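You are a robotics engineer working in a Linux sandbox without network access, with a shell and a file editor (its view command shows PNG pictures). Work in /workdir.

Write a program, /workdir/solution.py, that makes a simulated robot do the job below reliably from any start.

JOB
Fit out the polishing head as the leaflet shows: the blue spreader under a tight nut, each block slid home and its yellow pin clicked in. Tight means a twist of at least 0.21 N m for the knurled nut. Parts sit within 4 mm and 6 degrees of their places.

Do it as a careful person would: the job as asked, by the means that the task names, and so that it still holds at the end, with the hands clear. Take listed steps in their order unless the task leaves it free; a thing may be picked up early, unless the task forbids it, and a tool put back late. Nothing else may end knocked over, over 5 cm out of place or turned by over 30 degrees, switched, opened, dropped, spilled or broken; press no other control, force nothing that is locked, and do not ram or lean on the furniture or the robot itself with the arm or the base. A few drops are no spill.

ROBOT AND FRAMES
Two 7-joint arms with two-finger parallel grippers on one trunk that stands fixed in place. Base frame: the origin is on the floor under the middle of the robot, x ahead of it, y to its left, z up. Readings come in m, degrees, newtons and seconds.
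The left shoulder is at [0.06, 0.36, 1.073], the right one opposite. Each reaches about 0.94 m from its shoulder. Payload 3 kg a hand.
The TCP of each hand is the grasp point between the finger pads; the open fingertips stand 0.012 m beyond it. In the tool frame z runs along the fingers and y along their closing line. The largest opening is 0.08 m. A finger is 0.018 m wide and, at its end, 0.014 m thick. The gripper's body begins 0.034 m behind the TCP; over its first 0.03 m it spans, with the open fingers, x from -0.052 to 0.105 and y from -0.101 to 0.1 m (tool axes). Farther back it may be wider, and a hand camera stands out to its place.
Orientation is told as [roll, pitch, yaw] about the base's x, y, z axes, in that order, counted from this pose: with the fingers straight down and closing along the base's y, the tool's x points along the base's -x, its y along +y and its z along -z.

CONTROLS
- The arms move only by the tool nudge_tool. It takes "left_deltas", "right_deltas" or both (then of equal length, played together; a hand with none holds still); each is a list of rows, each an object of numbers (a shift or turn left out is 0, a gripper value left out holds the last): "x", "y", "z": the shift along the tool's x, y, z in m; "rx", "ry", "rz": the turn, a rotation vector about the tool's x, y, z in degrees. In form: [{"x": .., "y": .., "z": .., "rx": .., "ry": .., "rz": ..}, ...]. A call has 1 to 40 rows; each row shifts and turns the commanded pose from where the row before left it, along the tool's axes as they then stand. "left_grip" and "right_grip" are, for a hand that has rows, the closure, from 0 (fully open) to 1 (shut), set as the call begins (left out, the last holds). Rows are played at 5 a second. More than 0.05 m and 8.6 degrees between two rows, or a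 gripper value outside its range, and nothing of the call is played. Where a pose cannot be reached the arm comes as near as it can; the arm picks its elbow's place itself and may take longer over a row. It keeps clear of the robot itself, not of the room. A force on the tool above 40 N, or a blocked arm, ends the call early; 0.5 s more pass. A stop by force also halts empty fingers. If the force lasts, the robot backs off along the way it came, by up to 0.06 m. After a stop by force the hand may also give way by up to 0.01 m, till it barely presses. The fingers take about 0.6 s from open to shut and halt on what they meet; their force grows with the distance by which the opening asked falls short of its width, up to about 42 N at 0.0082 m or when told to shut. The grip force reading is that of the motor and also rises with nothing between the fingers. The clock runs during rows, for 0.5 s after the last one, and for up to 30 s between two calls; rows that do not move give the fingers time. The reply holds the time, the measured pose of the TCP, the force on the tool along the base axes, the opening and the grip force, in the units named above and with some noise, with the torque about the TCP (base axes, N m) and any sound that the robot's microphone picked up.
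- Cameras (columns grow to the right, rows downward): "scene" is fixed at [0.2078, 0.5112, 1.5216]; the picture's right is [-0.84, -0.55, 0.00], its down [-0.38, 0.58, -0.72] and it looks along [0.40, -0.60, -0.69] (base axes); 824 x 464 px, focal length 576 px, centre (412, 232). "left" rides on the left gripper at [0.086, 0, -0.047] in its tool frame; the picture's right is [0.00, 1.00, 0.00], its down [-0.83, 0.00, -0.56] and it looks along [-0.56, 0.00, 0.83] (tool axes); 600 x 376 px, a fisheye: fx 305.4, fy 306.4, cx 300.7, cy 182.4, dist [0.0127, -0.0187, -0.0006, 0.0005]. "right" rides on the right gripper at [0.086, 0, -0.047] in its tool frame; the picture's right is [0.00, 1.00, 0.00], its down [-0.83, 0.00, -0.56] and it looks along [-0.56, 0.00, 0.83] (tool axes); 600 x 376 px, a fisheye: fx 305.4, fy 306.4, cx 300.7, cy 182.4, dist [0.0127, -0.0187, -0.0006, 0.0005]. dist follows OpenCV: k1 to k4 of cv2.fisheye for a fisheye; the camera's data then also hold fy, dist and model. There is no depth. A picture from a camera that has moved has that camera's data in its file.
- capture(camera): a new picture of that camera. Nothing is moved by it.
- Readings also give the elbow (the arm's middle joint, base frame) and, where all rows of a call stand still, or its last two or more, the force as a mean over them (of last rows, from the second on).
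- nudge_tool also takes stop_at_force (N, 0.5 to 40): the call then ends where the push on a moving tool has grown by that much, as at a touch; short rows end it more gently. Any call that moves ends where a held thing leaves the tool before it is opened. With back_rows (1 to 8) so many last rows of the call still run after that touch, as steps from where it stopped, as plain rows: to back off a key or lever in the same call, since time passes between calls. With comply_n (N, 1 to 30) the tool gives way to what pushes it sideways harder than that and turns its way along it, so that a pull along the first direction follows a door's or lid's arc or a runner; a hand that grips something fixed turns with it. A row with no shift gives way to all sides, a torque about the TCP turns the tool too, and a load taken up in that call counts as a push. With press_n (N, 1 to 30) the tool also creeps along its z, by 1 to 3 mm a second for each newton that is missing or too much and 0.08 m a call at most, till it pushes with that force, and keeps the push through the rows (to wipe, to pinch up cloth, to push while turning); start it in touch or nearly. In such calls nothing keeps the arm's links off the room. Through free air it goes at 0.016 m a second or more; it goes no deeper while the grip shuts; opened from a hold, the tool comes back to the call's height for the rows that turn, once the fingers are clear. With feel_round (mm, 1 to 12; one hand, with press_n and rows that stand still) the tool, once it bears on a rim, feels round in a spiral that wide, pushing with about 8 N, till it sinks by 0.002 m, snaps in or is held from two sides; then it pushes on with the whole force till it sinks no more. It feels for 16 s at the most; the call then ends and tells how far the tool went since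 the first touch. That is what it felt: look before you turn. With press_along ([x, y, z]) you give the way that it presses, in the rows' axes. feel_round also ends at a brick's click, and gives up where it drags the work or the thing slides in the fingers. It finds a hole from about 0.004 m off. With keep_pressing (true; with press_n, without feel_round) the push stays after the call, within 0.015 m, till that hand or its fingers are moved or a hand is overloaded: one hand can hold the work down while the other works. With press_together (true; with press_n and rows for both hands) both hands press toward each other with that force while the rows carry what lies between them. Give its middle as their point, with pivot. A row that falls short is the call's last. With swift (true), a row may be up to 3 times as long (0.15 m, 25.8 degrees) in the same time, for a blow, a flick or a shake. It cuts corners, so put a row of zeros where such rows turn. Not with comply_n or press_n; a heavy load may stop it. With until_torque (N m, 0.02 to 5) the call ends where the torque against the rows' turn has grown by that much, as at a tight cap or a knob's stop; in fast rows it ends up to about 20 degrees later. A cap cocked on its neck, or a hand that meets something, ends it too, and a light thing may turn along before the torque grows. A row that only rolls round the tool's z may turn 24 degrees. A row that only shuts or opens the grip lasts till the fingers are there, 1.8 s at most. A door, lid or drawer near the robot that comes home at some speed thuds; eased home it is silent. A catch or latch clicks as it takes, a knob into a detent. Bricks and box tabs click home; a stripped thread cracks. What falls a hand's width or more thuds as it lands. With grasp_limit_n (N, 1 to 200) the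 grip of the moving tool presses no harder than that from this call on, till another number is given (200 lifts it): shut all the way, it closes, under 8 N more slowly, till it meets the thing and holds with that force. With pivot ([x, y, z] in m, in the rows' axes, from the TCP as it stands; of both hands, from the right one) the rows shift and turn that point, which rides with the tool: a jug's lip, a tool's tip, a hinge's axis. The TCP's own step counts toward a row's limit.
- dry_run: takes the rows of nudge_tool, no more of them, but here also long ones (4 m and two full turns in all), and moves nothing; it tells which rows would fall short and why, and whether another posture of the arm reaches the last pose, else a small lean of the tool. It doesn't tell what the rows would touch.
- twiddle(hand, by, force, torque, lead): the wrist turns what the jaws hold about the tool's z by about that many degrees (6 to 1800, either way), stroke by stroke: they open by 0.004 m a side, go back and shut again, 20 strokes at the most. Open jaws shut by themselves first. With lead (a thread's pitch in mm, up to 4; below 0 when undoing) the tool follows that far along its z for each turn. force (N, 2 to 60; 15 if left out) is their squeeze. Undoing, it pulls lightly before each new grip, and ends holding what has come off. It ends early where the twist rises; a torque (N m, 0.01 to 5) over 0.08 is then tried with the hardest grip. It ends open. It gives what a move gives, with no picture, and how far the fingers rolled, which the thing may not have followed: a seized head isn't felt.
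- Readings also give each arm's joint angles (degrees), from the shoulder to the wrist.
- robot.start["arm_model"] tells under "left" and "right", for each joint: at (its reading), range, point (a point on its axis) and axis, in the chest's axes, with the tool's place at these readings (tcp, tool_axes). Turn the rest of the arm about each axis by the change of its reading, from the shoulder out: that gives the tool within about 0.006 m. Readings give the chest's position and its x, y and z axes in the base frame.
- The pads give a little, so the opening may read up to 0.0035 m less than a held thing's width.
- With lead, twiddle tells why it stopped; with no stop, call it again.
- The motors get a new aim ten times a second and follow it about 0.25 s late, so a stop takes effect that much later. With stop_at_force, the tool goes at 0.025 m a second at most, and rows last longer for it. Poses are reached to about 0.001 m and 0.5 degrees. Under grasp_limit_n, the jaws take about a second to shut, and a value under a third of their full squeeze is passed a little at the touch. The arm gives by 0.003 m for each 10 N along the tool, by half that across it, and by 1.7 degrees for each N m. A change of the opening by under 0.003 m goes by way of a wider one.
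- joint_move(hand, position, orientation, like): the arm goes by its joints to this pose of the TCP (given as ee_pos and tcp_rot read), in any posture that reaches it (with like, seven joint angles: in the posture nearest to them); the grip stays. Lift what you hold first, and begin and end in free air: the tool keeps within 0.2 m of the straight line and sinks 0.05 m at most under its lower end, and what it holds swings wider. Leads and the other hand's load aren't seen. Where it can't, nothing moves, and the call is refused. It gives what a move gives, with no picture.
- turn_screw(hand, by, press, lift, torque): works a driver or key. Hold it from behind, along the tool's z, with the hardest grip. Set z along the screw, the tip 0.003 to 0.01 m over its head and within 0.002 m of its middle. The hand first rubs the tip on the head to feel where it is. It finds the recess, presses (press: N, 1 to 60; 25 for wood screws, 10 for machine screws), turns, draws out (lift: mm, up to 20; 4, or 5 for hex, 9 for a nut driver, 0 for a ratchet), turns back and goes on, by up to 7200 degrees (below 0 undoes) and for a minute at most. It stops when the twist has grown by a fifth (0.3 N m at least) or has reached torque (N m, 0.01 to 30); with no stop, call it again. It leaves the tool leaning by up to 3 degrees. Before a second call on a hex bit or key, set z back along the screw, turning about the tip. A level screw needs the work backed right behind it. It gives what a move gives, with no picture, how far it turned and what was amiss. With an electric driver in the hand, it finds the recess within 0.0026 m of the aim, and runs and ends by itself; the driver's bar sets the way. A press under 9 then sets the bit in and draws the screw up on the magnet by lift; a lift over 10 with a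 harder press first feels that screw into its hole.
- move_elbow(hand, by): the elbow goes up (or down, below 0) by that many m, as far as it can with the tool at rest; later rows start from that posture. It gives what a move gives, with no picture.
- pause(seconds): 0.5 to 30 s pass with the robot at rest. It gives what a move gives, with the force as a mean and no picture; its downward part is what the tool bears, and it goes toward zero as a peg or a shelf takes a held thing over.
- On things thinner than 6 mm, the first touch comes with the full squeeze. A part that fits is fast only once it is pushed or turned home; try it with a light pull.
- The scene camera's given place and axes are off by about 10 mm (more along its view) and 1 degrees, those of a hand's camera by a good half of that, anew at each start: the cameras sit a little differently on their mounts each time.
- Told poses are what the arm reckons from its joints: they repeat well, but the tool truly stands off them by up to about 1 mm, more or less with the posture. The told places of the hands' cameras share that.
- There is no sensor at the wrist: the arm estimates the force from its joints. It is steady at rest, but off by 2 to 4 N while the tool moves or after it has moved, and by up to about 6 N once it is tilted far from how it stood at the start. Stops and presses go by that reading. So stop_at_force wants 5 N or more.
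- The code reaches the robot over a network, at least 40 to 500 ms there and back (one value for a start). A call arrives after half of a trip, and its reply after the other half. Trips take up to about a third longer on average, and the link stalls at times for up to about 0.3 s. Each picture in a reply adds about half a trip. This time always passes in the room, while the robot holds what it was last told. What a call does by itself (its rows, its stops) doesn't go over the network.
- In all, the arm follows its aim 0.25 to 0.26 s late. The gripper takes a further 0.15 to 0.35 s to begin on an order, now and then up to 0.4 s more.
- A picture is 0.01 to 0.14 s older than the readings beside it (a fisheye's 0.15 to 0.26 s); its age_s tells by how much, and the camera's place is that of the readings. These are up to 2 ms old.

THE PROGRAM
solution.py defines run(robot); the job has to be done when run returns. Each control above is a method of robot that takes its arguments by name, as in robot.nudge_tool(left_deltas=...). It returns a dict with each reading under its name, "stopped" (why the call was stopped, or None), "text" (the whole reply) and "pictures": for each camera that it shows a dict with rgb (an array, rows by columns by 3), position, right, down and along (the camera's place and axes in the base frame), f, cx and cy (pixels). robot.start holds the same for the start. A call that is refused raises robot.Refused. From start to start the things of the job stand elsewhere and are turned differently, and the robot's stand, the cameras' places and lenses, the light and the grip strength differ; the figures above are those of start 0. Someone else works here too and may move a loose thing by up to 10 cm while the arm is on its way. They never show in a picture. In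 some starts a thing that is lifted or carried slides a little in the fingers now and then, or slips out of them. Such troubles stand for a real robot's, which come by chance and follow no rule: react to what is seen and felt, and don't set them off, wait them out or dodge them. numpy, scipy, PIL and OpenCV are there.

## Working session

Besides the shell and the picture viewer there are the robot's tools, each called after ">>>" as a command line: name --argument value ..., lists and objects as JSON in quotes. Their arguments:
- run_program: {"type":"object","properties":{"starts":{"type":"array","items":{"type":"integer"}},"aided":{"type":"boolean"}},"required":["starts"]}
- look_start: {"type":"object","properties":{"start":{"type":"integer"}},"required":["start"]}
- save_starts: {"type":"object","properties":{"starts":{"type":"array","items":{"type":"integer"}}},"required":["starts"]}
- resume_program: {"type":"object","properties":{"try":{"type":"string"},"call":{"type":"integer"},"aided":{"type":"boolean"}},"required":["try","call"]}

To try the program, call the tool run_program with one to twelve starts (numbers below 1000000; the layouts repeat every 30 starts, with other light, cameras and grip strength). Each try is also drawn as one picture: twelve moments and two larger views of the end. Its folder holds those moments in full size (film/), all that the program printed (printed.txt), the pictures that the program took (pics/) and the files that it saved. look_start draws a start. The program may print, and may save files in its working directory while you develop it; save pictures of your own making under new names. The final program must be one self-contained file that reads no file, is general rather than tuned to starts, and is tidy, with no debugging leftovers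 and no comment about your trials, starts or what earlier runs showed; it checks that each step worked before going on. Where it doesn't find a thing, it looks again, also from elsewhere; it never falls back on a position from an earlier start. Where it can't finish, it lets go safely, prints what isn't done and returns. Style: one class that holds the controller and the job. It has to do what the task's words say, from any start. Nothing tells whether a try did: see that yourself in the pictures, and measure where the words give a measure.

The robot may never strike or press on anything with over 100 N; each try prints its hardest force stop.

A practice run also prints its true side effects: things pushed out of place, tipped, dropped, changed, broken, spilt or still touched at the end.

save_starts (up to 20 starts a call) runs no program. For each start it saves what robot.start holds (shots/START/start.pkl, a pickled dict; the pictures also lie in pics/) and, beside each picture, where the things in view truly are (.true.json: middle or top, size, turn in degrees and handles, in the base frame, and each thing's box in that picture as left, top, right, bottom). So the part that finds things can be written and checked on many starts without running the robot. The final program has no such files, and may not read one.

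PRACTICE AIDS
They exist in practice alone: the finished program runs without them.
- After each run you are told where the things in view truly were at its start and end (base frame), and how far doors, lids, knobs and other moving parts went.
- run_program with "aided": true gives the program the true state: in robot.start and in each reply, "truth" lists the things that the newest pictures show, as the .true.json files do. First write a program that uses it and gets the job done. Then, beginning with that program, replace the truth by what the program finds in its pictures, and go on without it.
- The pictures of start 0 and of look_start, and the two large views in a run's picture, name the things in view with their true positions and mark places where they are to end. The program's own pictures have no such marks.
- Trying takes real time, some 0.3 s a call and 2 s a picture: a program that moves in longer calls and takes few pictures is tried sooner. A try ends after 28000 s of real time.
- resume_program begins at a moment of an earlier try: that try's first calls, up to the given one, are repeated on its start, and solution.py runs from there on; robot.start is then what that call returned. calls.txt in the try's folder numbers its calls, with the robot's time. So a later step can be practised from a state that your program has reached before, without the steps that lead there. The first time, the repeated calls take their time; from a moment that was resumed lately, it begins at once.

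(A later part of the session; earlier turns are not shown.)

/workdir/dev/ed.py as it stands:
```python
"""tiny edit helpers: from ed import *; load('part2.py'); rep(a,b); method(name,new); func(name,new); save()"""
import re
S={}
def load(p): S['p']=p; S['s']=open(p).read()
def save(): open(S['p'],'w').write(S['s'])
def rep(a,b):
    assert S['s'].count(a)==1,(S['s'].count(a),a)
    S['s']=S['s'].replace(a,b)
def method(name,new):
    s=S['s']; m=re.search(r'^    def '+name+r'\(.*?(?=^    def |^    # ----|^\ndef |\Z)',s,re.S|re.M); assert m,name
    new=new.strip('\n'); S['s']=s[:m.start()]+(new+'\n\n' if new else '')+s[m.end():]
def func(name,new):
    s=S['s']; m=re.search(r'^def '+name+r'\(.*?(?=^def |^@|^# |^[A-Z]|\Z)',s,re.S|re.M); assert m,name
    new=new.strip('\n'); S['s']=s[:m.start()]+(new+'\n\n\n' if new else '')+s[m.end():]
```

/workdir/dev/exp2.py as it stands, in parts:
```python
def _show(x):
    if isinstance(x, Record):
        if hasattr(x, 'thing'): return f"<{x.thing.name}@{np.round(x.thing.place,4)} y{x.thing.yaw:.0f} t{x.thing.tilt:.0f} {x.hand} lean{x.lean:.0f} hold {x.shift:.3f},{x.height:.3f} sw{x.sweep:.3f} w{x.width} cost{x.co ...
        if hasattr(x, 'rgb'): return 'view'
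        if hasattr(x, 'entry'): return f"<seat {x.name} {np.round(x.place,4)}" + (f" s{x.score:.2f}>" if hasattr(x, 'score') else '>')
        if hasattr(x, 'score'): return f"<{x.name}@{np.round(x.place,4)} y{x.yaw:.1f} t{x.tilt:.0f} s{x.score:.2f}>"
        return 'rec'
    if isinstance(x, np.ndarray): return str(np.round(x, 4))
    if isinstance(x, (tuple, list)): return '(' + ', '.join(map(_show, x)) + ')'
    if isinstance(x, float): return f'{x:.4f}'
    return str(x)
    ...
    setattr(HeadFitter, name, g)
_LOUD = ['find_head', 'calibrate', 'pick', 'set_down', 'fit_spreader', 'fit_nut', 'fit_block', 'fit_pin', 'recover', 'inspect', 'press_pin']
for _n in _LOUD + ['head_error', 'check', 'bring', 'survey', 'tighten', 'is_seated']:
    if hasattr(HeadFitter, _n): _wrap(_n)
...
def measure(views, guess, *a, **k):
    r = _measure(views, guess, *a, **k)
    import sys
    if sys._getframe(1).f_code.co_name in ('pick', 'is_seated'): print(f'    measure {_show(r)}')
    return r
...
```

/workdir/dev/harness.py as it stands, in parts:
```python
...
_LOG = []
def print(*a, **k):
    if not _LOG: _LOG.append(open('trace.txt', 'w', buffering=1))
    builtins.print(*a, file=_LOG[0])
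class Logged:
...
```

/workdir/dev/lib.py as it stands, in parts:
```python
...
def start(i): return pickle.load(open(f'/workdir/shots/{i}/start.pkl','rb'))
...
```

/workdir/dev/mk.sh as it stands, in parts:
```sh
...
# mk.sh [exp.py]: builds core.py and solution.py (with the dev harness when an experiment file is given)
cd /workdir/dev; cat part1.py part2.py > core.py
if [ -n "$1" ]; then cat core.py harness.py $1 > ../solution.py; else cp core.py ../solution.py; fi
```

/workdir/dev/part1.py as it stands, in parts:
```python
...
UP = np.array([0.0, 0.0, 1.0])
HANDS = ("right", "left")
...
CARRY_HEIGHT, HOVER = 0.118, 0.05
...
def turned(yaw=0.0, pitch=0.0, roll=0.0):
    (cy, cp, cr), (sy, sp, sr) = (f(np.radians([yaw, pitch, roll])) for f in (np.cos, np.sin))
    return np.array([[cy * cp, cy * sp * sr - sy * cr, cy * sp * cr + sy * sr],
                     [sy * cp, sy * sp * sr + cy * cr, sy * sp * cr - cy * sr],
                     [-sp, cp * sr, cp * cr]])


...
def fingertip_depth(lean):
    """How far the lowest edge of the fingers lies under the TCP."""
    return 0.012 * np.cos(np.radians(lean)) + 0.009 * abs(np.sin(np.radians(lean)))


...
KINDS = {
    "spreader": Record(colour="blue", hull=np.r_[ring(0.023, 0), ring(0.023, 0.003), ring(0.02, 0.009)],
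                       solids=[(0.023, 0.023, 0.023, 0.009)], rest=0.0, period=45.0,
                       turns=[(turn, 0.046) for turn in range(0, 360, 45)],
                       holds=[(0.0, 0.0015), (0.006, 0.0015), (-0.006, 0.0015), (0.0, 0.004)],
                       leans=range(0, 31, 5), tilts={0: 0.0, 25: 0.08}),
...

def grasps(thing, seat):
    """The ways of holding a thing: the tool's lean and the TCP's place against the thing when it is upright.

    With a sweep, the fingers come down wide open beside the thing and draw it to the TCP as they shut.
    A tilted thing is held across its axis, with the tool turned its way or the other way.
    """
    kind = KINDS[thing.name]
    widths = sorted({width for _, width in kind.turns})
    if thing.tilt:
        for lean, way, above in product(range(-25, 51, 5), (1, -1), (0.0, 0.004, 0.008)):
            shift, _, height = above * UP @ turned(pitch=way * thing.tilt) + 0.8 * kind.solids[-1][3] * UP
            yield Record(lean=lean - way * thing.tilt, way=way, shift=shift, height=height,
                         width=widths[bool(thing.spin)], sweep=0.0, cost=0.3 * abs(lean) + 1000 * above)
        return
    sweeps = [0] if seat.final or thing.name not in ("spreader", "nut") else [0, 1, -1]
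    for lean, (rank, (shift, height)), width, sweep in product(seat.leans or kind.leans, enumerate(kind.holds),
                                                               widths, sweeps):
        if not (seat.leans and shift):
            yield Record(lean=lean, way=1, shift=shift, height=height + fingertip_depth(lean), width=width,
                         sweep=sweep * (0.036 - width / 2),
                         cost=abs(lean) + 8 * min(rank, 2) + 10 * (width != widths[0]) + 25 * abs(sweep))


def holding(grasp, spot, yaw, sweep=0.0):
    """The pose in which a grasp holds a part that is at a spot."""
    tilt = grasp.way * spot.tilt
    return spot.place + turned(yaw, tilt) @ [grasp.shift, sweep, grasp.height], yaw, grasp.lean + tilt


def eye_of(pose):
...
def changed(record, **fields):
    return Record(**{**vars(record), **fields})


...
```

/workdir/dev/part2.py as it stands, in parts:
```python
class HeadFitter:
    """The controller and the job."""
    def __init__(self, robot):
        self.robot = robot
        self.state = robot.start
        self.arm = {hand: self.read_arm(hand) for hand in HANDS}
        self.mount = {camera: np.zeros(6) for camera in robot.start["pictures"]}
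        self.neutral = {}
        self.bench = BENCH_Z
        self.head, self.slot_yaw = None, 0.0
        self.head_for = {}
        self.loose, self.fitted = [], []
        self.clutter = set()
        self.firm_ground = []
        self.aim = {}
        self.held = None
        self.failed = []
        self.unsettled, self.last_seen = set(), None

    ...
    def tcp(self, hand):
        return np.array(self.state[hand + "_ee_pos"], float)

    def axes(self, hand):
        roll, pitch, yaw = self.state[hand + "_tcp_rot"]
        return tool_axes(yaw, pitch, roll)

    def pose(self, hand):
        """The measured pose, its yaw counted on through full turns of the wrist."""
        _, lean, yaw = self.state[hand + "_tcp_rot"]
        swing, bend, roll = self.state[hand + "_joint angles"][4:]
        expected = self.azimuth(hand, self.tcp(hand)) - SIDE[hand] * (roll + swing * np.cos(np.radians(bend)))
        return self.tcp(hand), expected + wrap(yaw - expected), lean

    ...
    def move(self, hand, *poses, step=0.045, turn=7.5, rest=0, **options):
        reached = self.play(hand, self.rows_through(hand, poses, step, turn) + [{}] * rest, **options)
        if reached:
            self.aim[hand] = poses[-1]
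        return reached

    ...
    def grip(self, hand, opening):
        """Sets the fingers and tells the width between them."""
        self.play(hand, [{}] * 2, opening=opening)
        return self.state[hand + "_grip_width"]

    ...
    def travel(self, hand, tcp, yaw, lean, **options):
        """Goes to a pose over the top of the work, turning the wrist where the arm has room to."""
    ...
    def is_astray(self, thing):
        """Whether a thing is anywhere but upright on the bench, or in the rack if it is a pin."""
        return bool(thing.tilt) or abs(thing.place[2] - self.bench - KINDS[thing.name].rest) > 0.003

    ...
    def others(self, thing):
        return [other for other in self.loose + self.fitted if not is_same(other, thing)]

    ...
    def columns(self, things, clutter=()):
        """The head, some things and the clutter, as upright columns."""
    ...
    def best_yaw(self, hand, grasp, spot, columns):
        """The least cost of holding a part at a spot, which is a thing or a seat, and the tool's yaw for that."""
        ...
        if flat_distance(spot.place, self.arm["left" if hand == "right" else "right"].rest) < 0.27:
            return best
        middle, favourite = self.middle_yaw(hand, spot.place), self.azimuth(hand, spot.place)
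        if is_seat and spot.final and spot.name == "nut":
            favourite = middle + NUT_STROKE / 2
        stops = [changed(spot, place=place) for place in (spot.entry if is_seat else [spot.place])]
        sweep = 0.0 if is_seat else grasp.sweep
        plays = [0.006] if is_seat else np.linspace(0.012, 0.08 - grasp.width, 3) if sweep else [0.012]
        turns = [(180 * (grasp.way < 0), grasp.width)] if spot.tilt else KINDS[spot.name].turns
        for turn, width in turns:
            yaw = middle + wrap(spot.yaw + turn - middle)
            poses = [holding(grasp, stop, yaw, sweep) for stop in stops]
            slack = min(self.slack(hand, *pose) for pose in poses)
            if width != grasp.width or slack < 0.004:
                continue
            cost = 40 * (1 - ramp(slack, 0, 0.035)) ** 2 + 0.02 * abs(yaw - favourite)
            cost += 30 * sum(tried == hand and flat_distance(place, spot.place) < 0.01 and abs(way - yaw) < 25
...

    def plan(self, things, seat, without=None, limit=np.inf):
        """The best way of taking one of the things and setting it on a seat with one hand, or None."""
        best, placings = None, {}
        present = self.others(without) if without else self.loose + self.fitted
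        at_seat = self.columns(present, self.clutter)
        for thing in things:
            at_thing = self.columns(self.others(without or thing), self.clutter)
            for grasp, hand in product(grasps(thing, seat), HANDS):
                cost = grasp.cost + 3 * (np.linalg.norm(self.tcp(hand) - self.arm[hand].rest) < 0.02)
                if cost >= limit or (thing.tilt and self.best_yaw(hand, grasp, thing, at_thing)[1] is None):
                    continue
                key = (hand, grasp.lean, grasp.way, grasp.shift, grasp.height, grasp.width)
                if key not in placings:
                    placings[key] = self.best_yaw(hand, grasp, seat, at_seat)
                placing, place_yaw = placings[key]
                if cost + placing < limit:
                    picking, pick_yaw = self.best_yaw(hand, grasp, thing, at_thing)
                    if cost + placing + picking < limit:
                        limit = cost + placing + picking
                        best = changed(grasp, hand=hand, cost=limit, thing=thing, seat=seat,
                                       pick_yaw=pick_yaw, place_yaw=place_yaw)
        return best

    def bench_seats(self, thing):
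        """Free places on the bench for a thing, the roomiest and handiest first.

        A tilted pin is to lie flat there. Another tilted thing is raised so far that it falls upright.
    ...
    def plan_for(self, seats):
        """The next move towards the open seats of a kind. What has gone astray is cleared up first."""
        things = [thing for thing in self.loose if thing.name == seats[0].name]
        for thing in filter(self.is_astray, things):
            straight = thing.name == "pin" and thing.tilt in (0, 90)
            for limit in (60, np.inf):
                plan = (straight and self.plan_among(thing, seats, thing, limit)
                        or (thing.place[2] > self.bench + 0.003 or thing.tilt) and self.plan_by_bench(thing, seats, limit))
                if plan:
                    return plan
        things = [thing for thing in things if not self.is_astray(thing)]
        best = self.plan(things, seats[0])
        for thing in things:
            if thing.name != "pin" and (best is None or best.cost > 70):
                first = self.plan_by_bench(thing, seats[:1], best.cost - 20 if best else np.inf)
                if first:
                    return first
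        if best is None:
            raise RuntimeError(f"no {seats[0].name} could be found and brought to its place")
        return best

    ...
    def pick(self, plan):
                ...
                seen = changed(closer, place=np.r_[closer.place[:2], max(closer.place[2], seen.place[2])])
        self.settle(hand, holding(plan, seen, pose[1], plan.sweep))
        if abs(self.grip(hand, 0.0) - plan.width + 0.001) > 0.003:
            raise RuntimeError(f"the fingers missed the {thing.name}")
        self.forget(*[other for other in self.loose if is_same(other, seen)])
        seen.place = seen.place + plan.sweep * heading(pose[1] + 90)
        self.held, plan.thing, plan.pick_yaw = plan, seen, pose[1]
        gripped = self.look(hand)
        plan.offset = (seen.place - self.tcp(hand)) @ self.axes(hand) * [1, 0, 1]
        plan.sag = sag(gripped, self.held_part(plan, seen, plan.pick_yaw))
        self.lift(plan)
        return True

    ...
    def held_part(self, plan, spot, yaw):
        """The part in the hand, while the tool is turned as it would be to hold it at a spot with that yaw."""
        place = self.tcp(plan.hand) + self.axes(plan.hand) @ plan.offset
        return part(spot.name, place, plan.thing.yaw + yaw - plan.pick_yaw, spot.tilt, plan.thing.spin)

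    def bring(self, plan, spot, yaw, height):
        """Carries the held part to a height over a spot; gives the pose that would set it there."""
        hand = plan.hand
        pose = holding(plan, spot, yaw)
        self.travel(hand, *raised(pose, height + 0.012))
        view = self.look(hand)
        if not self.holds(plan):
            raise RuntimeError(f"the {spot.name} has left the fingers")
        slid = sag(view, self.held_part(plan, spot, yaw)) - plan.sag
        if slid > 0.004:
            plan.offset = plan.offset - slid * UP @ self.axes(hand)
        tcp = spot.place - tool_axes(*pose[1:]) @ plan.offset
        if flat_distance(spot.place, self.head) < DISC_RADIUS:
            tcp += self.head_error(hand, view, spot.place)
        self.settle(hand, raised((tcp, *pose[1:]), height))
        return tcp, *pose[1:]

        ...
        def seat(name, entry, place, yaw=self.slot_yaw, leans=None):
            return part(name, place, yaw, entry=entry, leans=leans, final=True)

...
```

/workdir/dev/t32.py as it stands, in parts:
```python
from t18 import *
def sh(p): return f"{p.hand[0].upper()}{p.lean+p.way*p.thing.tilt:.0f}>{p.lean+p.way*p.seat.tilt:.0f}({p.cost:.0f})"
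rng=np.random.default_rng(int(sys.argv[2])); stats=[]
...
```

```bash
cd /workdir/dev; python - <<'EOF'
from ed import *
load('part1.py')
func('grasps','''
def grasps(thing, seat):
    """The ways of holding a thing: the tool's lean and the TCP's place against the thing when it is upright.

    With a sweep, the fingers come down wide open beside the thing and draw it to the TCP as they shut.
    A tilted thing is held across its axis, the tool turned its way or the other way, or else by its ends.
    """
    def grasp(lean, offset, width, cost, turn=None, way=0, sweep=0):
        return Record(lean=lean, offset=tuple(offset), width=width, turn=turn, way=way,
                      sweep=sweep * (0.036 - width / 2), cost=cost + 25 * abs(sweep))

    kind, length = KINDS[thing.name], KINDS[thing.name].solids[-1][3]
    widths = sorted({width for _, width in kind.turns})
    sweeps = [0] if seat.final or thing.name == "block" else [0, 1, -1]
    if not thing.tilt:
        for lean, (rank, (shift, height)), width, sweep in product(seat.leans or kind.leans, enumerate(kind.holds),
                                                                   widths, sweeps):
            if not (seat.leans and shift):
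                yield grasp(lean, (shift, 0.0, height + fingertip_depth(lean)), width,
                            abs(lean) + 8 * min(rank, 2) + 10 * (width != widths[0]), sweep=sweep)
        return
    for lean, way, above, sweep in product(range(-25, 51, 5), (1, -1), (0.0, 0.004, 0.008), sweeps):
        cost, last_lean = 0.3 * abs(lean) + 1000 * above, lean - way * (thing.tilt - seat.tilt)
        if -55 <= last_lean <= 65:
            yield grasp(lean - way * thing.tilt, above * UP @ turned(pitch=way * thing.tilt) + 0.8 * length * UP,
                        widths[bool(thing.spin)], cost + 0.3 * abs(last_lean), 90 - 90 * way, way, sweep)
        if thing.tilt == seat.tilt == 90:
            yield grasp(lean, (0.0, -way * length / 2, above), length, cost + 20, 90 * way, sweep=sweep)
''')
rep("turned(yaw, tilt) @ [grasp.shift, sweep, grasp.height], yaw","turned(yaw, tilt) @ np.add(grasp.offset, [0, sweep, 0]), yaw")
save()
load('part2.py')
rep("[(180 * (grasp.way < 0), grasp.width)] if spot.tilt else","[(grasp.turn, grasp.width)] if spot.tilt else")
rep("key = (hand, grasp.lean, grasp.way, grasp.shift, grasp.height, grasp.width)","key = (hand, grasp.lean, grasp.offset, grasp.width, grasp.turn)")
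rep("plan.offset = (seen.place - self.tcp(hand)) @ self.axes(hand) * [1, 0, 1]","plan.in_hand = (seen.place - self.tcp(hand)) @ self.axes(hand) * [1, 0, 1] - [0, plan.offset[1], 0]")
S['s']=S['s'].replace("@ plan.offset\n","@ plan.in_hand\n").replace("plan.offset = plan.offset - slid","plan.in_hand = plan.in_hand - slid")
save()
load('t18.py'); S['s']=S['s'].replace("p.shift","p.offset[0]").replace("p.height","p.offset[2]"); save()
load('harness.py'); S['s']=S['s'].replace("{x.shift:.3f},{x.height:.3f}","{np.round(x.offset,3)} turn{x.turn}"); save()
load('t32.py'); rep('''({p.cost:.0f})"''','''({p.cost:.0f})"+"E"*(p.width==.036)+"S"*bool(p.sweep)'''); save()
EOF
grep -n "plan.offset\|in_hand" part2.py; ./mk.sh exp2.py; (timeout 570 python t32.py "range(0,30,2)" 1 > a.txt &); timeout 570 python t32.py "range(1,30,2)" 2 > b.txt; sleep 5; cat a.txt b.txt
```

```text
571:        plan.in_hand = (seen.place - self.tcp(hand)) @ self.axes(hand) * [1, 0, 1] - [0, plan.offset[1], 0]
592:        place = self.tcp(plan.hand) + self.axes(plan.hand) @ plan.in_hand
605:            plan.in_hand = plan.in_hand - slid * UP @ self.axes(hand)
606:        tcp = spot.place - tool_axes(*pose[1:]) @ plan.in_hand
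0 [9]R0>0(124)E~R35>-55(37)h2 [49]R35>-55(38)h2 [99]R0>0(8)~R35>-55(37)h2 [36]R-5>-5(15)~R35>-55(37)h2 18s
2 [29]R-10>-10(34)E~R35>-55(38)h2 [25]R-5>-5(30)E~R35>-55(38)h2 [14]R0>0(49)~L-25>65(45)h3 [21]L0>0(28)E~R35>-55(38)h2 5s
4 [16]L0>0(26)E~L35>-55(157)h3 [33]R0>0(12)~R35>-55(38)h2 [60]R50>-40(116)h3 [49]L5>5(54)E~R35>-55(38)h2 49s
6 [10]R35>-55(38)h2 [50]R5>5(33)E~R35>-55(37)h2 [47]R0>0(26)E~R35>-55(37)h2 [27]R-25>65(125)h3 8s
8 [9]FAIL[-0.08 -0.11]y12 [12]R5>5(15)~R35>-55(38)h2 [83]R50>-40(39)h2 [11]L10>10(148)E~L0>0(26)E~R35>-55(38)h2 93s
10 [13]FAIL[-0.12 -0.08]y347 [23]R25>25(50)~L45>-45(38)h3 [70]L45>-45(38)h3 [27]R5>5(32)E~R-25>65(47)h2 36s
12 [12]R0>0(12)~L35>-55(37)h3 [63]L0>0(9)~L35>-55(37)h3 [20]R0>0(15)~L35>-55(37)h3 [40]R0>0(7)~L35>-55(37)h3 1s
14 [49]R50>-40(39)h2 [28]R-5>-5(20)~R35>-55(38)h2 [17]R0>0(54)~R35>-55(38)h2 [9]R-10>-10(18)~R35>-55(38)h2 2s
16 [54]R0>0(10)~R-25>65(87)h3 [22]R-10>-10(32)E~R-25>65(87)h3 [34]R0>0(7)~R-25>65(46)h2 [30]R0>0(12)~R-25>65(46)h2 52s
18 [13]R0>0(42)E~R45>-45(37)h2 [8]FAIL[-0.11  0.02]y74 [20]R45>-45(39)h2 [29]R-5>-5(14)~R45>-45(37)h2 87s
20 [13]R0>0(7)~L-25>65(58)h3 [32]R0>0(25)E~L-25>65(58)h3 [11]R0>0(50)~L-25>65(56)h3 [17]R0>0(44)E~L-25>65(58)h3 2s
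22 [45]R15>15(35)E~L45>-45(39)h3 [24]R15>15(36)E~L45>-45(39)h3 [45]L0>0(6)~R45>-45(37)h2 [24]R-10>-10(41)E~R50>-40(38)h1 4s
24 [18]R0>0(11)~L35>-55(52)h3 [53]R0>0(6)~L35>-55(52)h3 [16]R5>5(107)ES~L35>-55(52)h3 [118]R10>10(34)E~R35>-55(37)h2 30s
26 [39]R45>-45(38)h2 [35]R0>0(27)E~R-25>65(48)h2 [27]L0>0(30)E~R-25>65(48)h2 [10]R15>15(128)E~R-25>65(48)h2 33s
28 [45]R0>0(9)~L50>-40(48)h3 [10]L5>5(15)~R35>-55(38)h2 [15]L-5>-5(88)E~R0>0(35)E~L50>-40(48)h3 [27]R35>-55(39)h2 53s
0.95
1 [40]R0>0(8)~R-25>65(126)h3 [48]FAIL[ 0.11 -0.1 ]y39 [41]R0>0(27)E~R-25>65(48)h2 [14]R10>10(133)E~R-25>65(48)h2 84s
3 [8]FAIL[0.14 0.01]y147 [17]R0>0(62)~R-25>65(46)h2 [13]R-20>-20(92)E~R-25>65(46)h2 [14]R5>5(83)ES~R-25>65(46)h2 140s
5 [42]R45>-45(38)h2 [28]R35>-55(37)h2 [23]R0>0(25)E~R-25>65(46)h2 [27]R10>10(26)~R-25>65(46)h2 1s
7 [26]R0>0(30)E~R35>-55(37)h2 [19]R-5>-5(35)E~R35>-55(37)h2 [55]R35>-55(85)h3 [9]FAIL[-0.09 -0.07]y252 59s
9 [13]FAIL[-0.05 -0.11]y169 [24]R35>-55(38)h2 [25]R0>0(25)E~R-25>65(48)h2 [25]L0>0(7)~R-25>65(48)h2 59s
11 [65]R0>0(9)~R-25>65(46)h2 [35]R5>5(14)~R-25>65(46)h2 [34]R0>0(8)~R-25>65(124)h3 [46]R0>0(26)E~R-25>65(46)h2 22s
13 [44]R0>0(6)~L35>-55(53)h3 [8]FAIL[-0.16 -0.12]y311 [75]R0>0(7)~L35>-55(53)h3 [16]R0>0(10)~L35>-55(41)h3 54s
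15 [35]FAIL[-0.25 -0.17]y263 [26]R10>10(17)~R50>-40(41)h0 [20]FAIL[-0.16 -0.08]y16 [19]R15>15(137)ES~L50>-40(39)h0 44s
17 [60]R35>-55(37)h2 [35]L-25>65(51)h3 [32]R10>10(30)~R50>-40(38)h1 [12]R-5>-5(117)ES~R0>0(35)E~L45>-45(39)h3 44s
```

```bash
cd /workdir/dev; python - <<'EOF'
from ed import *
load('part1.py')
rep('''        cost, last_lean = 0.3 * abs(lean) + 1000 * above, lean - way * (thing.tilt - seat.tilt)''','''        cost, last_lean = 0.008 * lean ** 2 + 400 * above, lean - way * (thing.tilt - seat.tilt)''')
rep("cost + 0.3 * abs(last_lean)","cost + 0.008 * last_lean ** 2")
save()
load('part2.py')
method('plan','''
    def plan(self, things, seat, without=None, limit=np.inf):
        """The best way of taking one of the things and setting it on a seat with one hand, or None."""
        def rated(spot, columns, *more):
            key = (hand, grasp.lean, grasp.offset, grasp.width, grasp.turn, *spot.place, spot.yaw, spot.tilt, *more)
            if key not in self.ratings:
                self.ratings[key] = self.best_yaw(hand, grasp, spot, columns)
            return self.ratings[key]

        best = None
        at_seat = self.columns(self.others(without) if without else self.loose + self.fitted, self.clutter)
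        for thing in things:
            at_thing = self.columns(self.others(without or thing), self.clutter)
            for grasp, hand in product(grasps(thing, seat), HANDS):
                cost = grasp.cost + 3 * (np.linalg.norm(self.tcp(hand) - self.arm[hand].rest) < 0.02)
                if cost >= limit or (thing.tilt and cost + rated(thing, at_thing, grasp.sweep)[0] >= limit):
                    continue
                placing, place_yaw = rated(seat, at_seat)
                if cost + placing < limit:
                    picking, pick_yaw = rated(thing, at_thing, grasp.sweep)
                    if cost + placing + picking < limit:
                        limit = cost + placing + picking
                        best = changed(grasp, hand=hand, cost=limit, thing=thing, seat=seat,
                                       pick_yaw=pick_yaw, place_yaw=place_yaw)
        return best
''')
rep('''        things = [thing for thing in self.loose if thing.name == seats[0].name]
        for thing in filter''','''        things, self.ratings = [thing for thing in self.loose if thing.name == seats[0].name], {}
        for thing in filter''')
rep('''        self.failed = []
''','''        self.failed, self.ratings = [], {}
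''')
save()
EOF
./mk.sh exp2.py; (timeout 570 python t32.py "range(0,30,4)" 1 > a.txt &); timeout 570 python t32.py "range(19,30,2)" 2 > b.txt; sleep 5; cat a.txt b.txt
cat > exp5.py <<'EOF'

def run(robot):
    import time
    R = Logged(robot); f = HeadFitter(R); t0 = time.process_time()
    rng = np.random.default_rng(int(np.asarray(robot.start['pictures']['left']['rgb']).sum()) % 100000)
    bring, all_seats, budget = f.bring, f.seats, dict(BUDGET)
    def seats():
        s = all_seats()
        return s[2:] if SKIP else s
    def dropping(plan, spot, yaw, height):
        name = spot.name
        if budget[name] > 0 and not f.is_astray(plan.thing) and spot is not plan.thing and plan.seat.final:
            budget[name] -= 1
            hand = plan.hand; here = f.pose(hand); there = holding(plan, spot, yaw)
            tip = TIP * (rng.random() < 0.7) * (name in TIPPED)
            def at(s):
                p = [a + s * (b - a) for a, b in zip(here, there)]; p[0] = np.r_[p[0][:2], f.bench + CARRY_HEIGHT + 0.016]; p[2] = here[2] - tip; return p
            s = rng.uniform(0.1, 0.75) if name == 'pin' else rng.uniform(*SHARE)
            f.travel(hand, *at(s))
            f.move(hand, at(min(1.0, s + 0.08)), step=0.01, rest=3, opening=plan.width + 0.014)
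            f.grip(hand, 0.0)
            raise RuntimeError(f'INJECTED drop of {name}')
        return bring(plan, spot, yaw, height)
    f.bring, f.seats = dropping, seats
    try:
        f.run()
    except Exception:
        traceback.print_exc(file=_LOG[0]); builtins.print(traceback.format_exc()[-300:])
    finally:
        print('head', f.head, f.slot_yaw, f.head_for, 'cpu', time.process_time() - t0)
        builtins.print([s.name[0] for s in f.fitted])
        R.save(head=f.head, slot_yaw=f.slot_yaw, mount=f.mount, neutral=f.neutral, head_for=f.head_for)
BUDGET, SKIP, TIP, TIPPED, SHARE = dict(spreader=0, nut=0, block=0, pin=3), True, 35, ('pin',), (0.5, 0.95)
EOF
python - <<'EOF'
from ed import *
load('/workdir/dev/harness.py')
rep("'inspect', 'press_pin']","'inspect', 'press_pin', 'examine']")
rep("['head_error', 'check', 'bring', 'survey', 'tighten', 'is_seated']","['bring', 'survey', 'tighten', 'is_seated']")
rep("('pick', 'is_seated')","('pick', 'shows_seated')")
S['s']+='''_locate = locate
def locate(views, name, spot, bench):
    r = _locate(views, name, spot, bench); print(f'    locate {np.round(spot,3)} {_show(r)}'); return r
'''
save()
EOF
./mk.sh exp5.py
```

```text
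0 [9]R0>0(119)E~R35>-55(39)h2 [49]R45>-45(38)h2 [99]R0>0(5)~R35>-55(39)h2 [36]R-5>-5(8)~R35>-55(39)h2 2s
4 [11]FAIL[-0.03  0.11]y40 [33]R0>0(7)~R35>-55(40)h2 [60]R50>-40(117)h3 [49]L5>5(48)E~R35>-55(40)h2 7s
8 [41]R-10>-10(8)~R45>-45(38)h2 [10]FAIL[-0.1   0.09]y264 [44]R0>0(26)E~R45>-45(38)h2 [17]R5>5(15)~R45>-45(38)h2 4s
12 [17]R0>0(26)E~L35>-55(39)h3 [11]L35>-55(60)h3 [51]L45>-45(39)h3 [24]L0>0(24)E~L35>-55(39)h3 0s
16 [11]R0>0(85)E~R-25>65(94)h3 [12]R0>0(5)~R-25>65(53)h2 [28]R35>-55(86)h3 [15]R0>0(6)~R-25>65(53)h2 7s
20 [12]R-15>-15(16)~L45>-45(41)h3 [52]R0>0(4)~L45>-45(41)h3 [37]L0>0(2)~R45>-45(39)h2 [17]L-5>-5(25)E~L45>-45(41)h3 1s
24 [30]R5>5(20)~L35>-55(54)h3 [30]L50>-40(49)h3 [14]R-5>-5(35)E~R35>-55(40)h2 [40]R45>-45(39)h2 1s
28 [22]R5>5(16)~R45>-45(38)h2 [35]R10>10(26)E~L50>-40(49)h3 [41]R-25>65(54)h2 [27]R0>0(7)~R45>-45(38)h2 1s
0.9375
19 [37]R0>0(5)~R35>-55(124)h3 [46]FAIL[ 0.11 -0.11]y39 [24]R0>0(24)E~R35>-55(40)h2 [44]R0>0(25)E~R35>-55(40)h2 8s
21 [30]R0>0(5)~R35>-55(55)h2 [49]L0>0(5)~R35>-55(55)h2 [14]R-15>-15(64)E~R35>-55(55)h2 [13]R0>0(110)E~R-25>65(133)h3 7s
23 [25]L20>20(123)E~R35>-55(40)h2 [46]R50>-40(118)h3 [27]R0>0(25)E~R35>-55(40)h2 [40]R-5>-5(6)~R35>-55(40)h2 4s
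25 [26]L0>0(5)~R35>-55(55)h2 [26]R0>0(26)E~R35>-55(55)h2 [52]R-25>65(146)h3 [43]L0>0(5)~R35>-55(55)h2 2s
27 [23]R40>-50(39)h2 [10]R0>0(24)E~R35>-55(40)h2 [23]R0>0(5)~R35>-55(124)h3 [16]R50>-40(81)h3 8s
29 [22]R35>-55(39)h2 [15]R10>10(8)~L-25>65(58)h3 [17]R-5>-5(46)E~L-25>65(58)h3 [19]R5>5(28)E~L-25>65(58)h3 1s
0.9583333333333334Traceback (most recent call last):
  File "<stdin>", line 3, in <module>
  File "/workdir/dev/ed.py", line 7, in rep
    assert S['s'].count(a)==1,(S['s'].count(a),a)
           ^^^^^^^^^^^^^^^^^^
AssertionError: (0, "'inspect', 'press_pin']")
```

```bash
cd /workdir/dev && ls -la && cat mk.sh && cat harness.py && cat exp5.py && cat exp2.py
```

```text
total 584
drwxr-xr-x 2 agent agent  4096 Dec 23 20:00 .
drwxr-xr-x 8 agent agent  4096 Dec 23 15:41 ..
-rw-r--r-- 1 agent agent   858 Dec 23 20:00 a.txt
-rw-r--r-- 1 agent agent   677 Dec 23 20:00 b.txt
-rw-r--r-- 1 agent agent  1797 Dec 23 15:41 base.py
-rw-r--r-- 1 agent agent   268 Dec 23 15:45 cal0.pkl
-rw-r--r-- 1 agent agent 75065 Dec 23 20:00 core.py
-rw-r--r-- 1 agent agent 16796 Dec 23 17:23 core_old.py
-rw-r--r-- 1 agent agent   601 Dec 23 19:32 d13.py
-rw-r--r-- 1 agent agent  1077 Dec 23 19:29 d15.py
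-rw-r--r-- 1 agent agent   395 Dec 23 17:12 data.py
-rw-r--r-- 1 agent agent  7486 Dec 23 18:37 e1.py
-rw-r--r-- 1 agent agent 27514 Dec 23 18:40 e2.py
-rw-r--r-- 1 agent agent   990 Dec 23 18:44 e3.py
-rw-r--r-- 1 agent agent  3695 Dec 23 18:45 e4.py
-rw-r--r-- 1 agent agent  1309 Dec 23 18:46 e5.py
-rw-r--r-- 1 agent agent   746 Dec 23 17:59 ed.py
-rw-r--r-- 1 agent agent   886 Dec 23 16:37 exp1.py
-rw-r--r-- 1 agent agent  2391 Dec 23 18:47 exp2.py
-rw-r--r-- 1 agent agent  1092 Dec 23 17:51 exp3.py
-rw-r--r-- 1 agent agent  3122 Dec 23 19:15 exp4.py
-rw-r--r-- 1 agent agent  1763 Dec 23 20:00 exp5.py
-rw-r--r-- 1 agent agent  1886 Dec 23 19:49 harness.py
-rw-r--r-- 1 agent agent   946 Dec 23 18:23 heads.pkl
-rw-r--r-- 1 agent agent   472 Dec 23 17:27 heads.py
-rw-r--r-- 1 agent agent  3749 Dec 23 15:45 lib.py
-rwxr-xr-x 1 agent agent   266 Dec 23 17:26 mk.sh
-rw-r--r-- 1 agent agent   574 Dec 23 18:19 ms.py
-rwxr-xr-x 1 agent agent   231 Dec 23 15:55 p.sh
-rw-r--r-- 1 agent agent 28671 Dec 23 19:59 part1.py
-rw-r--r-- 1 agent agent 18352 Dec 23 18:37 part1_013.py
-rw-r--r-- 1 agent agent 22723 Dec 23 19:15 part1_014.py
-rw-r--r-- 1 agent agent 46394 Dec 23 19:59 part2.py
-rw-r--r-- 1 agent agent 33459 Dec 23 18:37 part2_013.py
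-rw-r--r-- 1 agent agent 38590 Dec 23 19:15 part2_014.py
-rw-r--r-- 1 agent agent  5861 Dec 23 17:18 see.py
-rw-r--r-- 1 agent agent   314 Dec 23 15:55 sh.py
-rw-r--r-- 1 agent agent   301 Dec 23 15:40 t1.py
-rw-r--r-- 1 agent agent  3096 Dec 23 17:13 t10.py
-rw-r--r-- 1 agent agent  1858 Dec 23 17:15 t11.py
-rw-r--r-- 1 agent agent   859 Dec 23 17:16 t12.py
-rw-r--r-- 1 agent agent   916 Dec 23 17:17 t13.py
-rw-r--r-- 1 agent agent  3169 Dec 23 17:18 t14.py
-rw-r--r-- 1 agent agent  1299 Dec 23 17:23 t15.py
-rw-r--r-- 1 agent agent  1190 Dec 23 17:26 t16.py
-rw-r--r-- 1 agent agent   668 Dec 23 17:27 t17.py
-rw-r--r-- 1 agent agent  2305 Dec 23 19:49 t18.py
-rw-r--r-- 1 agent agent   317 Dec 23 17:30 t19.py
-rw-r--r-- 1 agent agent   383 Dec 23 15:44 t2.py
-rw-r--r-- 1 agent agent  1414 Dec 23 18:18 t20.py
-rw-r--r-- 1 agent agent   636 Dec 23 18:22 t21.py
-rw-r--r-- 1 agent agent   588 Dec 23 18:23 t22.py
-rw-r--r-- 1 agent agent  1088 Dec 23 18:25 t23.py
-rw-r--r-- 1 agent agent  1234 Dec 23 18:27 t24.py
-rw-r--r-- 1 agent agent  1352 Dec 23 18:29 t25.py
-rw-r--r-- 1 agent agent   482 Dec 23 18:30 t26.py
-rw-r--r-- 1 agent agent  1185 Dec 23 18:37 t27.py
-rw-r--r-- 1 agent agent   806 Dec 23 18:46 t28.py
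-rw-r--r-- 1 agent agent  1092 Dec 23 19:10 t29.py
-rw-r--r-- 1 agent agent  2277 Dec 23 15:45 t3.py
-rw-r--r-- 1 agent agent  1017 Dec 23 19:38 t30.py
-rw-r--r-- 1 agent agent   513 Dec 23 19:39 t31.py
-rw-r--r-- 1 agent agent  1476 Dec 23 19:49 t32.py
-rw-r--r-- 1 agent agent   530 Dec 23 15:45 t4.py
-rw-r--r-- 1 agent agent  1063 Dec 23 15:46 t5.py
-rw-r--r-- 1 agent agent   489 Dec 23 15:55 t6.py
-rw-r--r-- 1 agent agent   245 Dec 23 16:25 t7.py
-rw-r--r-- 1 agent agent   558 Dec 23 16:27 t8.py
-rw-r--r-- 1 agent agent   823 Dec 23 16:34 t9.py
-rwxr-xr-x 1 agent agent   424 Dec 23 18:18 tr.sh
-rwxr-xr-x 1 agent agent   405 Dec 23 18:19 w.sh
#!/bin/bash
# mk.sh [exp.py]: builds core.py and solution.py (with the dev harness when an experiment file is given)
cd /workdir/dev; cat part1.py part2.py > core.py
if [ -n "$1" ]; then cat core.py harness.py $1 > ../solution.py; else cp core.py ../solution.py; fi


# ======================= dev harness =======================
import pickle, traceback, builtins
_LOG = []
def print(*a, **k):
    if not _LOG: _LOG.append(open('trace.txt', 'w', buffering=1))
    builtins.print(*a, file=_LOG[0])
class Logged:
    def __init__(s, robot):
        s._r = robot; s.start = robot.start; s.Refused = robot.Refused; s.log = []; s.n = 0; s.tag = ''; s.quiet = False
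    def __getattr__(s, name):
        f = getattr(s._r, name)
        def call(**kw):
            r = f(**kw); s.n += 1
            h = kw.get('hand') or kw.get('camera') or ('left' if 'left_deltas' in kw else 'right')
            if name == 'capture':
                s.log.append(dict(tag=f'c{s.n} {s.tag}', cam=h, pic=r['pictures'][h], truth=r.get('truth'), state={k: v for k, v in r.items() if k not in ('pictures', 'truth', 'text')}))
                print(f'  [{s.n}] pic#{len(s.log)-1} {h}')
            elif name != 'dry_run':
                o = {k: (len(v) if k.endswith('deltas') else (round(v, 3) if isinstance(v, float) else v)) for k, v in kw.items() if k not in ('hand', 'press_along', 'position', 'orientation', 'like', 'pivot')}
                extra = {k: v for k, v in r.items() if k not in s.start and k != 'truth' and 'mean force' not in k and 'allow a turn' not in k and not k.startswith(('stopped', 'stops so'))}
                print(f"  [{s.n}] {name[:5]} {h[0]} {str(o).replace(chr(39),'').replace('right_','').replace('left_','')} t{r['time']} {r[h+'_ee_pos']} {r[h+'_tcp_rot']} F{r[h+'_contact_force']} Tz{r[h+'_torque'][2]} w{r[h+'_grip_width']} q{[round(q) for q in r[h+'_joint angles']]} e{[round(q,2) for q in r[h+'_elbow']]}", ('STOP:' + r['stopped'][:110]) if r['stopped'] else '', extra or '')
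            return r
        return call
    def save(s, **extra):
        pickle.dump(s.log, open('log.pkl', 'wb')); pickle.dump(extra, open('extra.pkl', 'wb'))

def run(robot):
    import time
    R = Logged(robot); f = HeadFitter(R); t0 = time.process_time()
    rng = np.random.default_rng(int(np.asarray(robot.start['pictures']['left']['rgb']).sum()) % 100000)
    bring, all_seats, budget = f.bring, f.seats, dict(BUDGET)
    def seats():
        s = all_seats()
        return s[2:] if SKIP else s
    def dropping(plan, spot, yaw, height):
        name = spot.name
        if budget[name] > 0 and not f.is_astray(plan.thing) and spot is not plan.thing and plan.seat.final:
            budget[name] -= 1
            hand = plan.hand; here = f.pose(hand); there = holding(plan, spot, yaw)
            tip = TIP * (rng.random() < 0.7) * (name in TIPPED)
            def at(s):
                p = [a + s * (b - a) for a, b in zip(here, there)]; p[0] = np.r_[p[0][:2], f.bench + CARRY_HEIGHT + 0.016]; p[2] = here[2] - tip; return p
            s = rng.uniform(0.1, 0.75) if name == 'pin' else rng.uniform(*SHARE)
            f.travel(hand, *at(s))
            f.move(hand, at(min(1.0, s + 0.08)), step=0.01, rest=3, opening=plan.width + 0.014)
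            f.grip(hand, 0.0)
            raise RuntimeError(f'INJECTED drop of {name}')
        return bring(plan, spot, yaw, height)
    f.bring, f.seats = dropping, seats
    try:
        f.run()
    except Exception:
        traceback.print_exc(file=_LOG[0]); builtins.print(traceback.format_exc()[-300:])
    finally:
        print('head', f.head, f.slot_yaw, f.head_for, 'cpu', time.process_time() - t0)
        builtins.print([s.name[0] for s in f.fitted])
        R.save(head=f.head, slot_yaw=f.slot_yaw, mount=f.mount, neutral=f.neutral, head_for=f.head_for)
BUDGET, SKIP, TIP, TIPPED, SHARE = dict(spreader=0, nut=0, block=0, pin=3), True, 35, ('pin',), (0.5, 0.95)

def _show(x):
    if isinstance(x, Record):
        if hasattr(x, 'thing'): return f"<{x.thing.name}@{np.round(x.thing.place,4)} y{x.thing.yaw:.0f} t{x.thing.tilt:.0f} {x.hand} lean{x.lean:.0f} hold {x.shift:.3f},{x.height:.3f} sw{x.sweep:.3f} w{x.width} cost{x.cost:.0f} yaws {x.pick_yaw:.0f}>{x.place_yaw:.0f} seat {np.round(x.seat.place,4)} final={x.seat.final}>"
        if hasattr(x, 'rgb'): return 'view'
        if hasattr(x, 'entry'): return f"<seat {x.name} {np.round(x.place,4)}" + (f" s{x.score:.2f}>" if hasattr(x, 'score') else '>')
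        if hasattr(x, 'score'): return f"<{x.name}@{np.round(x.place,4)} y{x.yaw:.1f} t{x.tilt:.0f} s{x.score:.2f}>"
        return 'rec'
    if isinstance(x, np.ndarray): return str(np.round(x, 4))
    if isinstance(x, (tuple, list)): return '(' + ', '.join(map(_show, x)) + ')'
    if isinstance(x, float): return f'{x:.4f}'
    return str(x)
def _wrap(name):
    f = getattr(HeadFitter, name)
    def g(self, *a, **k):
        old = self.robot.tag; self.robot.tag = name
        if name in _LOUD: print(f'> {name}', *map(_show, a[:1]))
        try:
            r = f(self, *a, **k)
        except Exception as e:
            print(f'! {name}: {e!r}'); raise
        finally:
            self.robot.tag = old
        if r is not None: print(f'< {name} =', _show(r))
        return r
    setattr(HeadFitter, name, g)
_LOUD = ['find_head', 'calibrate', 'pick', 'set_down', 'fit_spreader', 'fit_nut', 'fit_block', 'fit_pin', 'recover', 'inspect', 'press_pin']
for _n in _LOUD + ['head_error', 'check', 'bring', 'survey', 'tighten', 'is_seated']:
    if hasattr(HeadFitter, _n): _wrap(_n)
_measure, _sag = measure, sag
def measure(views, guess, *a, **k):
    r = _measure(views, guess, *a, **k)
    import sys
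    if sys._getframe(1).f_code.co_name in ('pick', 'is_seated'): print(f'    measure {_show(r)}')
    return r
def sag(view, thing):
    r = _sag(view, thing); print(f'    sag {r:.4f}'); return r

def run(robot):
    import time
    R = Logged(robot); f = HeadFitter(R); t0 = time.process_time()
    try:
        f.run()
    except Exception:
        traceback.print_exc(file=_LOG[0]); builtins.print(traceback.format_exc()[-300:])
    finally:
        print('head', f.head, f.slot_yaw, f.head_for, 'cpu', time.process_time() - t0)
        R.save(head=f.head, slot_yaw=f.slot_yaw, mount=f.mount, neutral=f.neutral, head_for=f.head_for)
```

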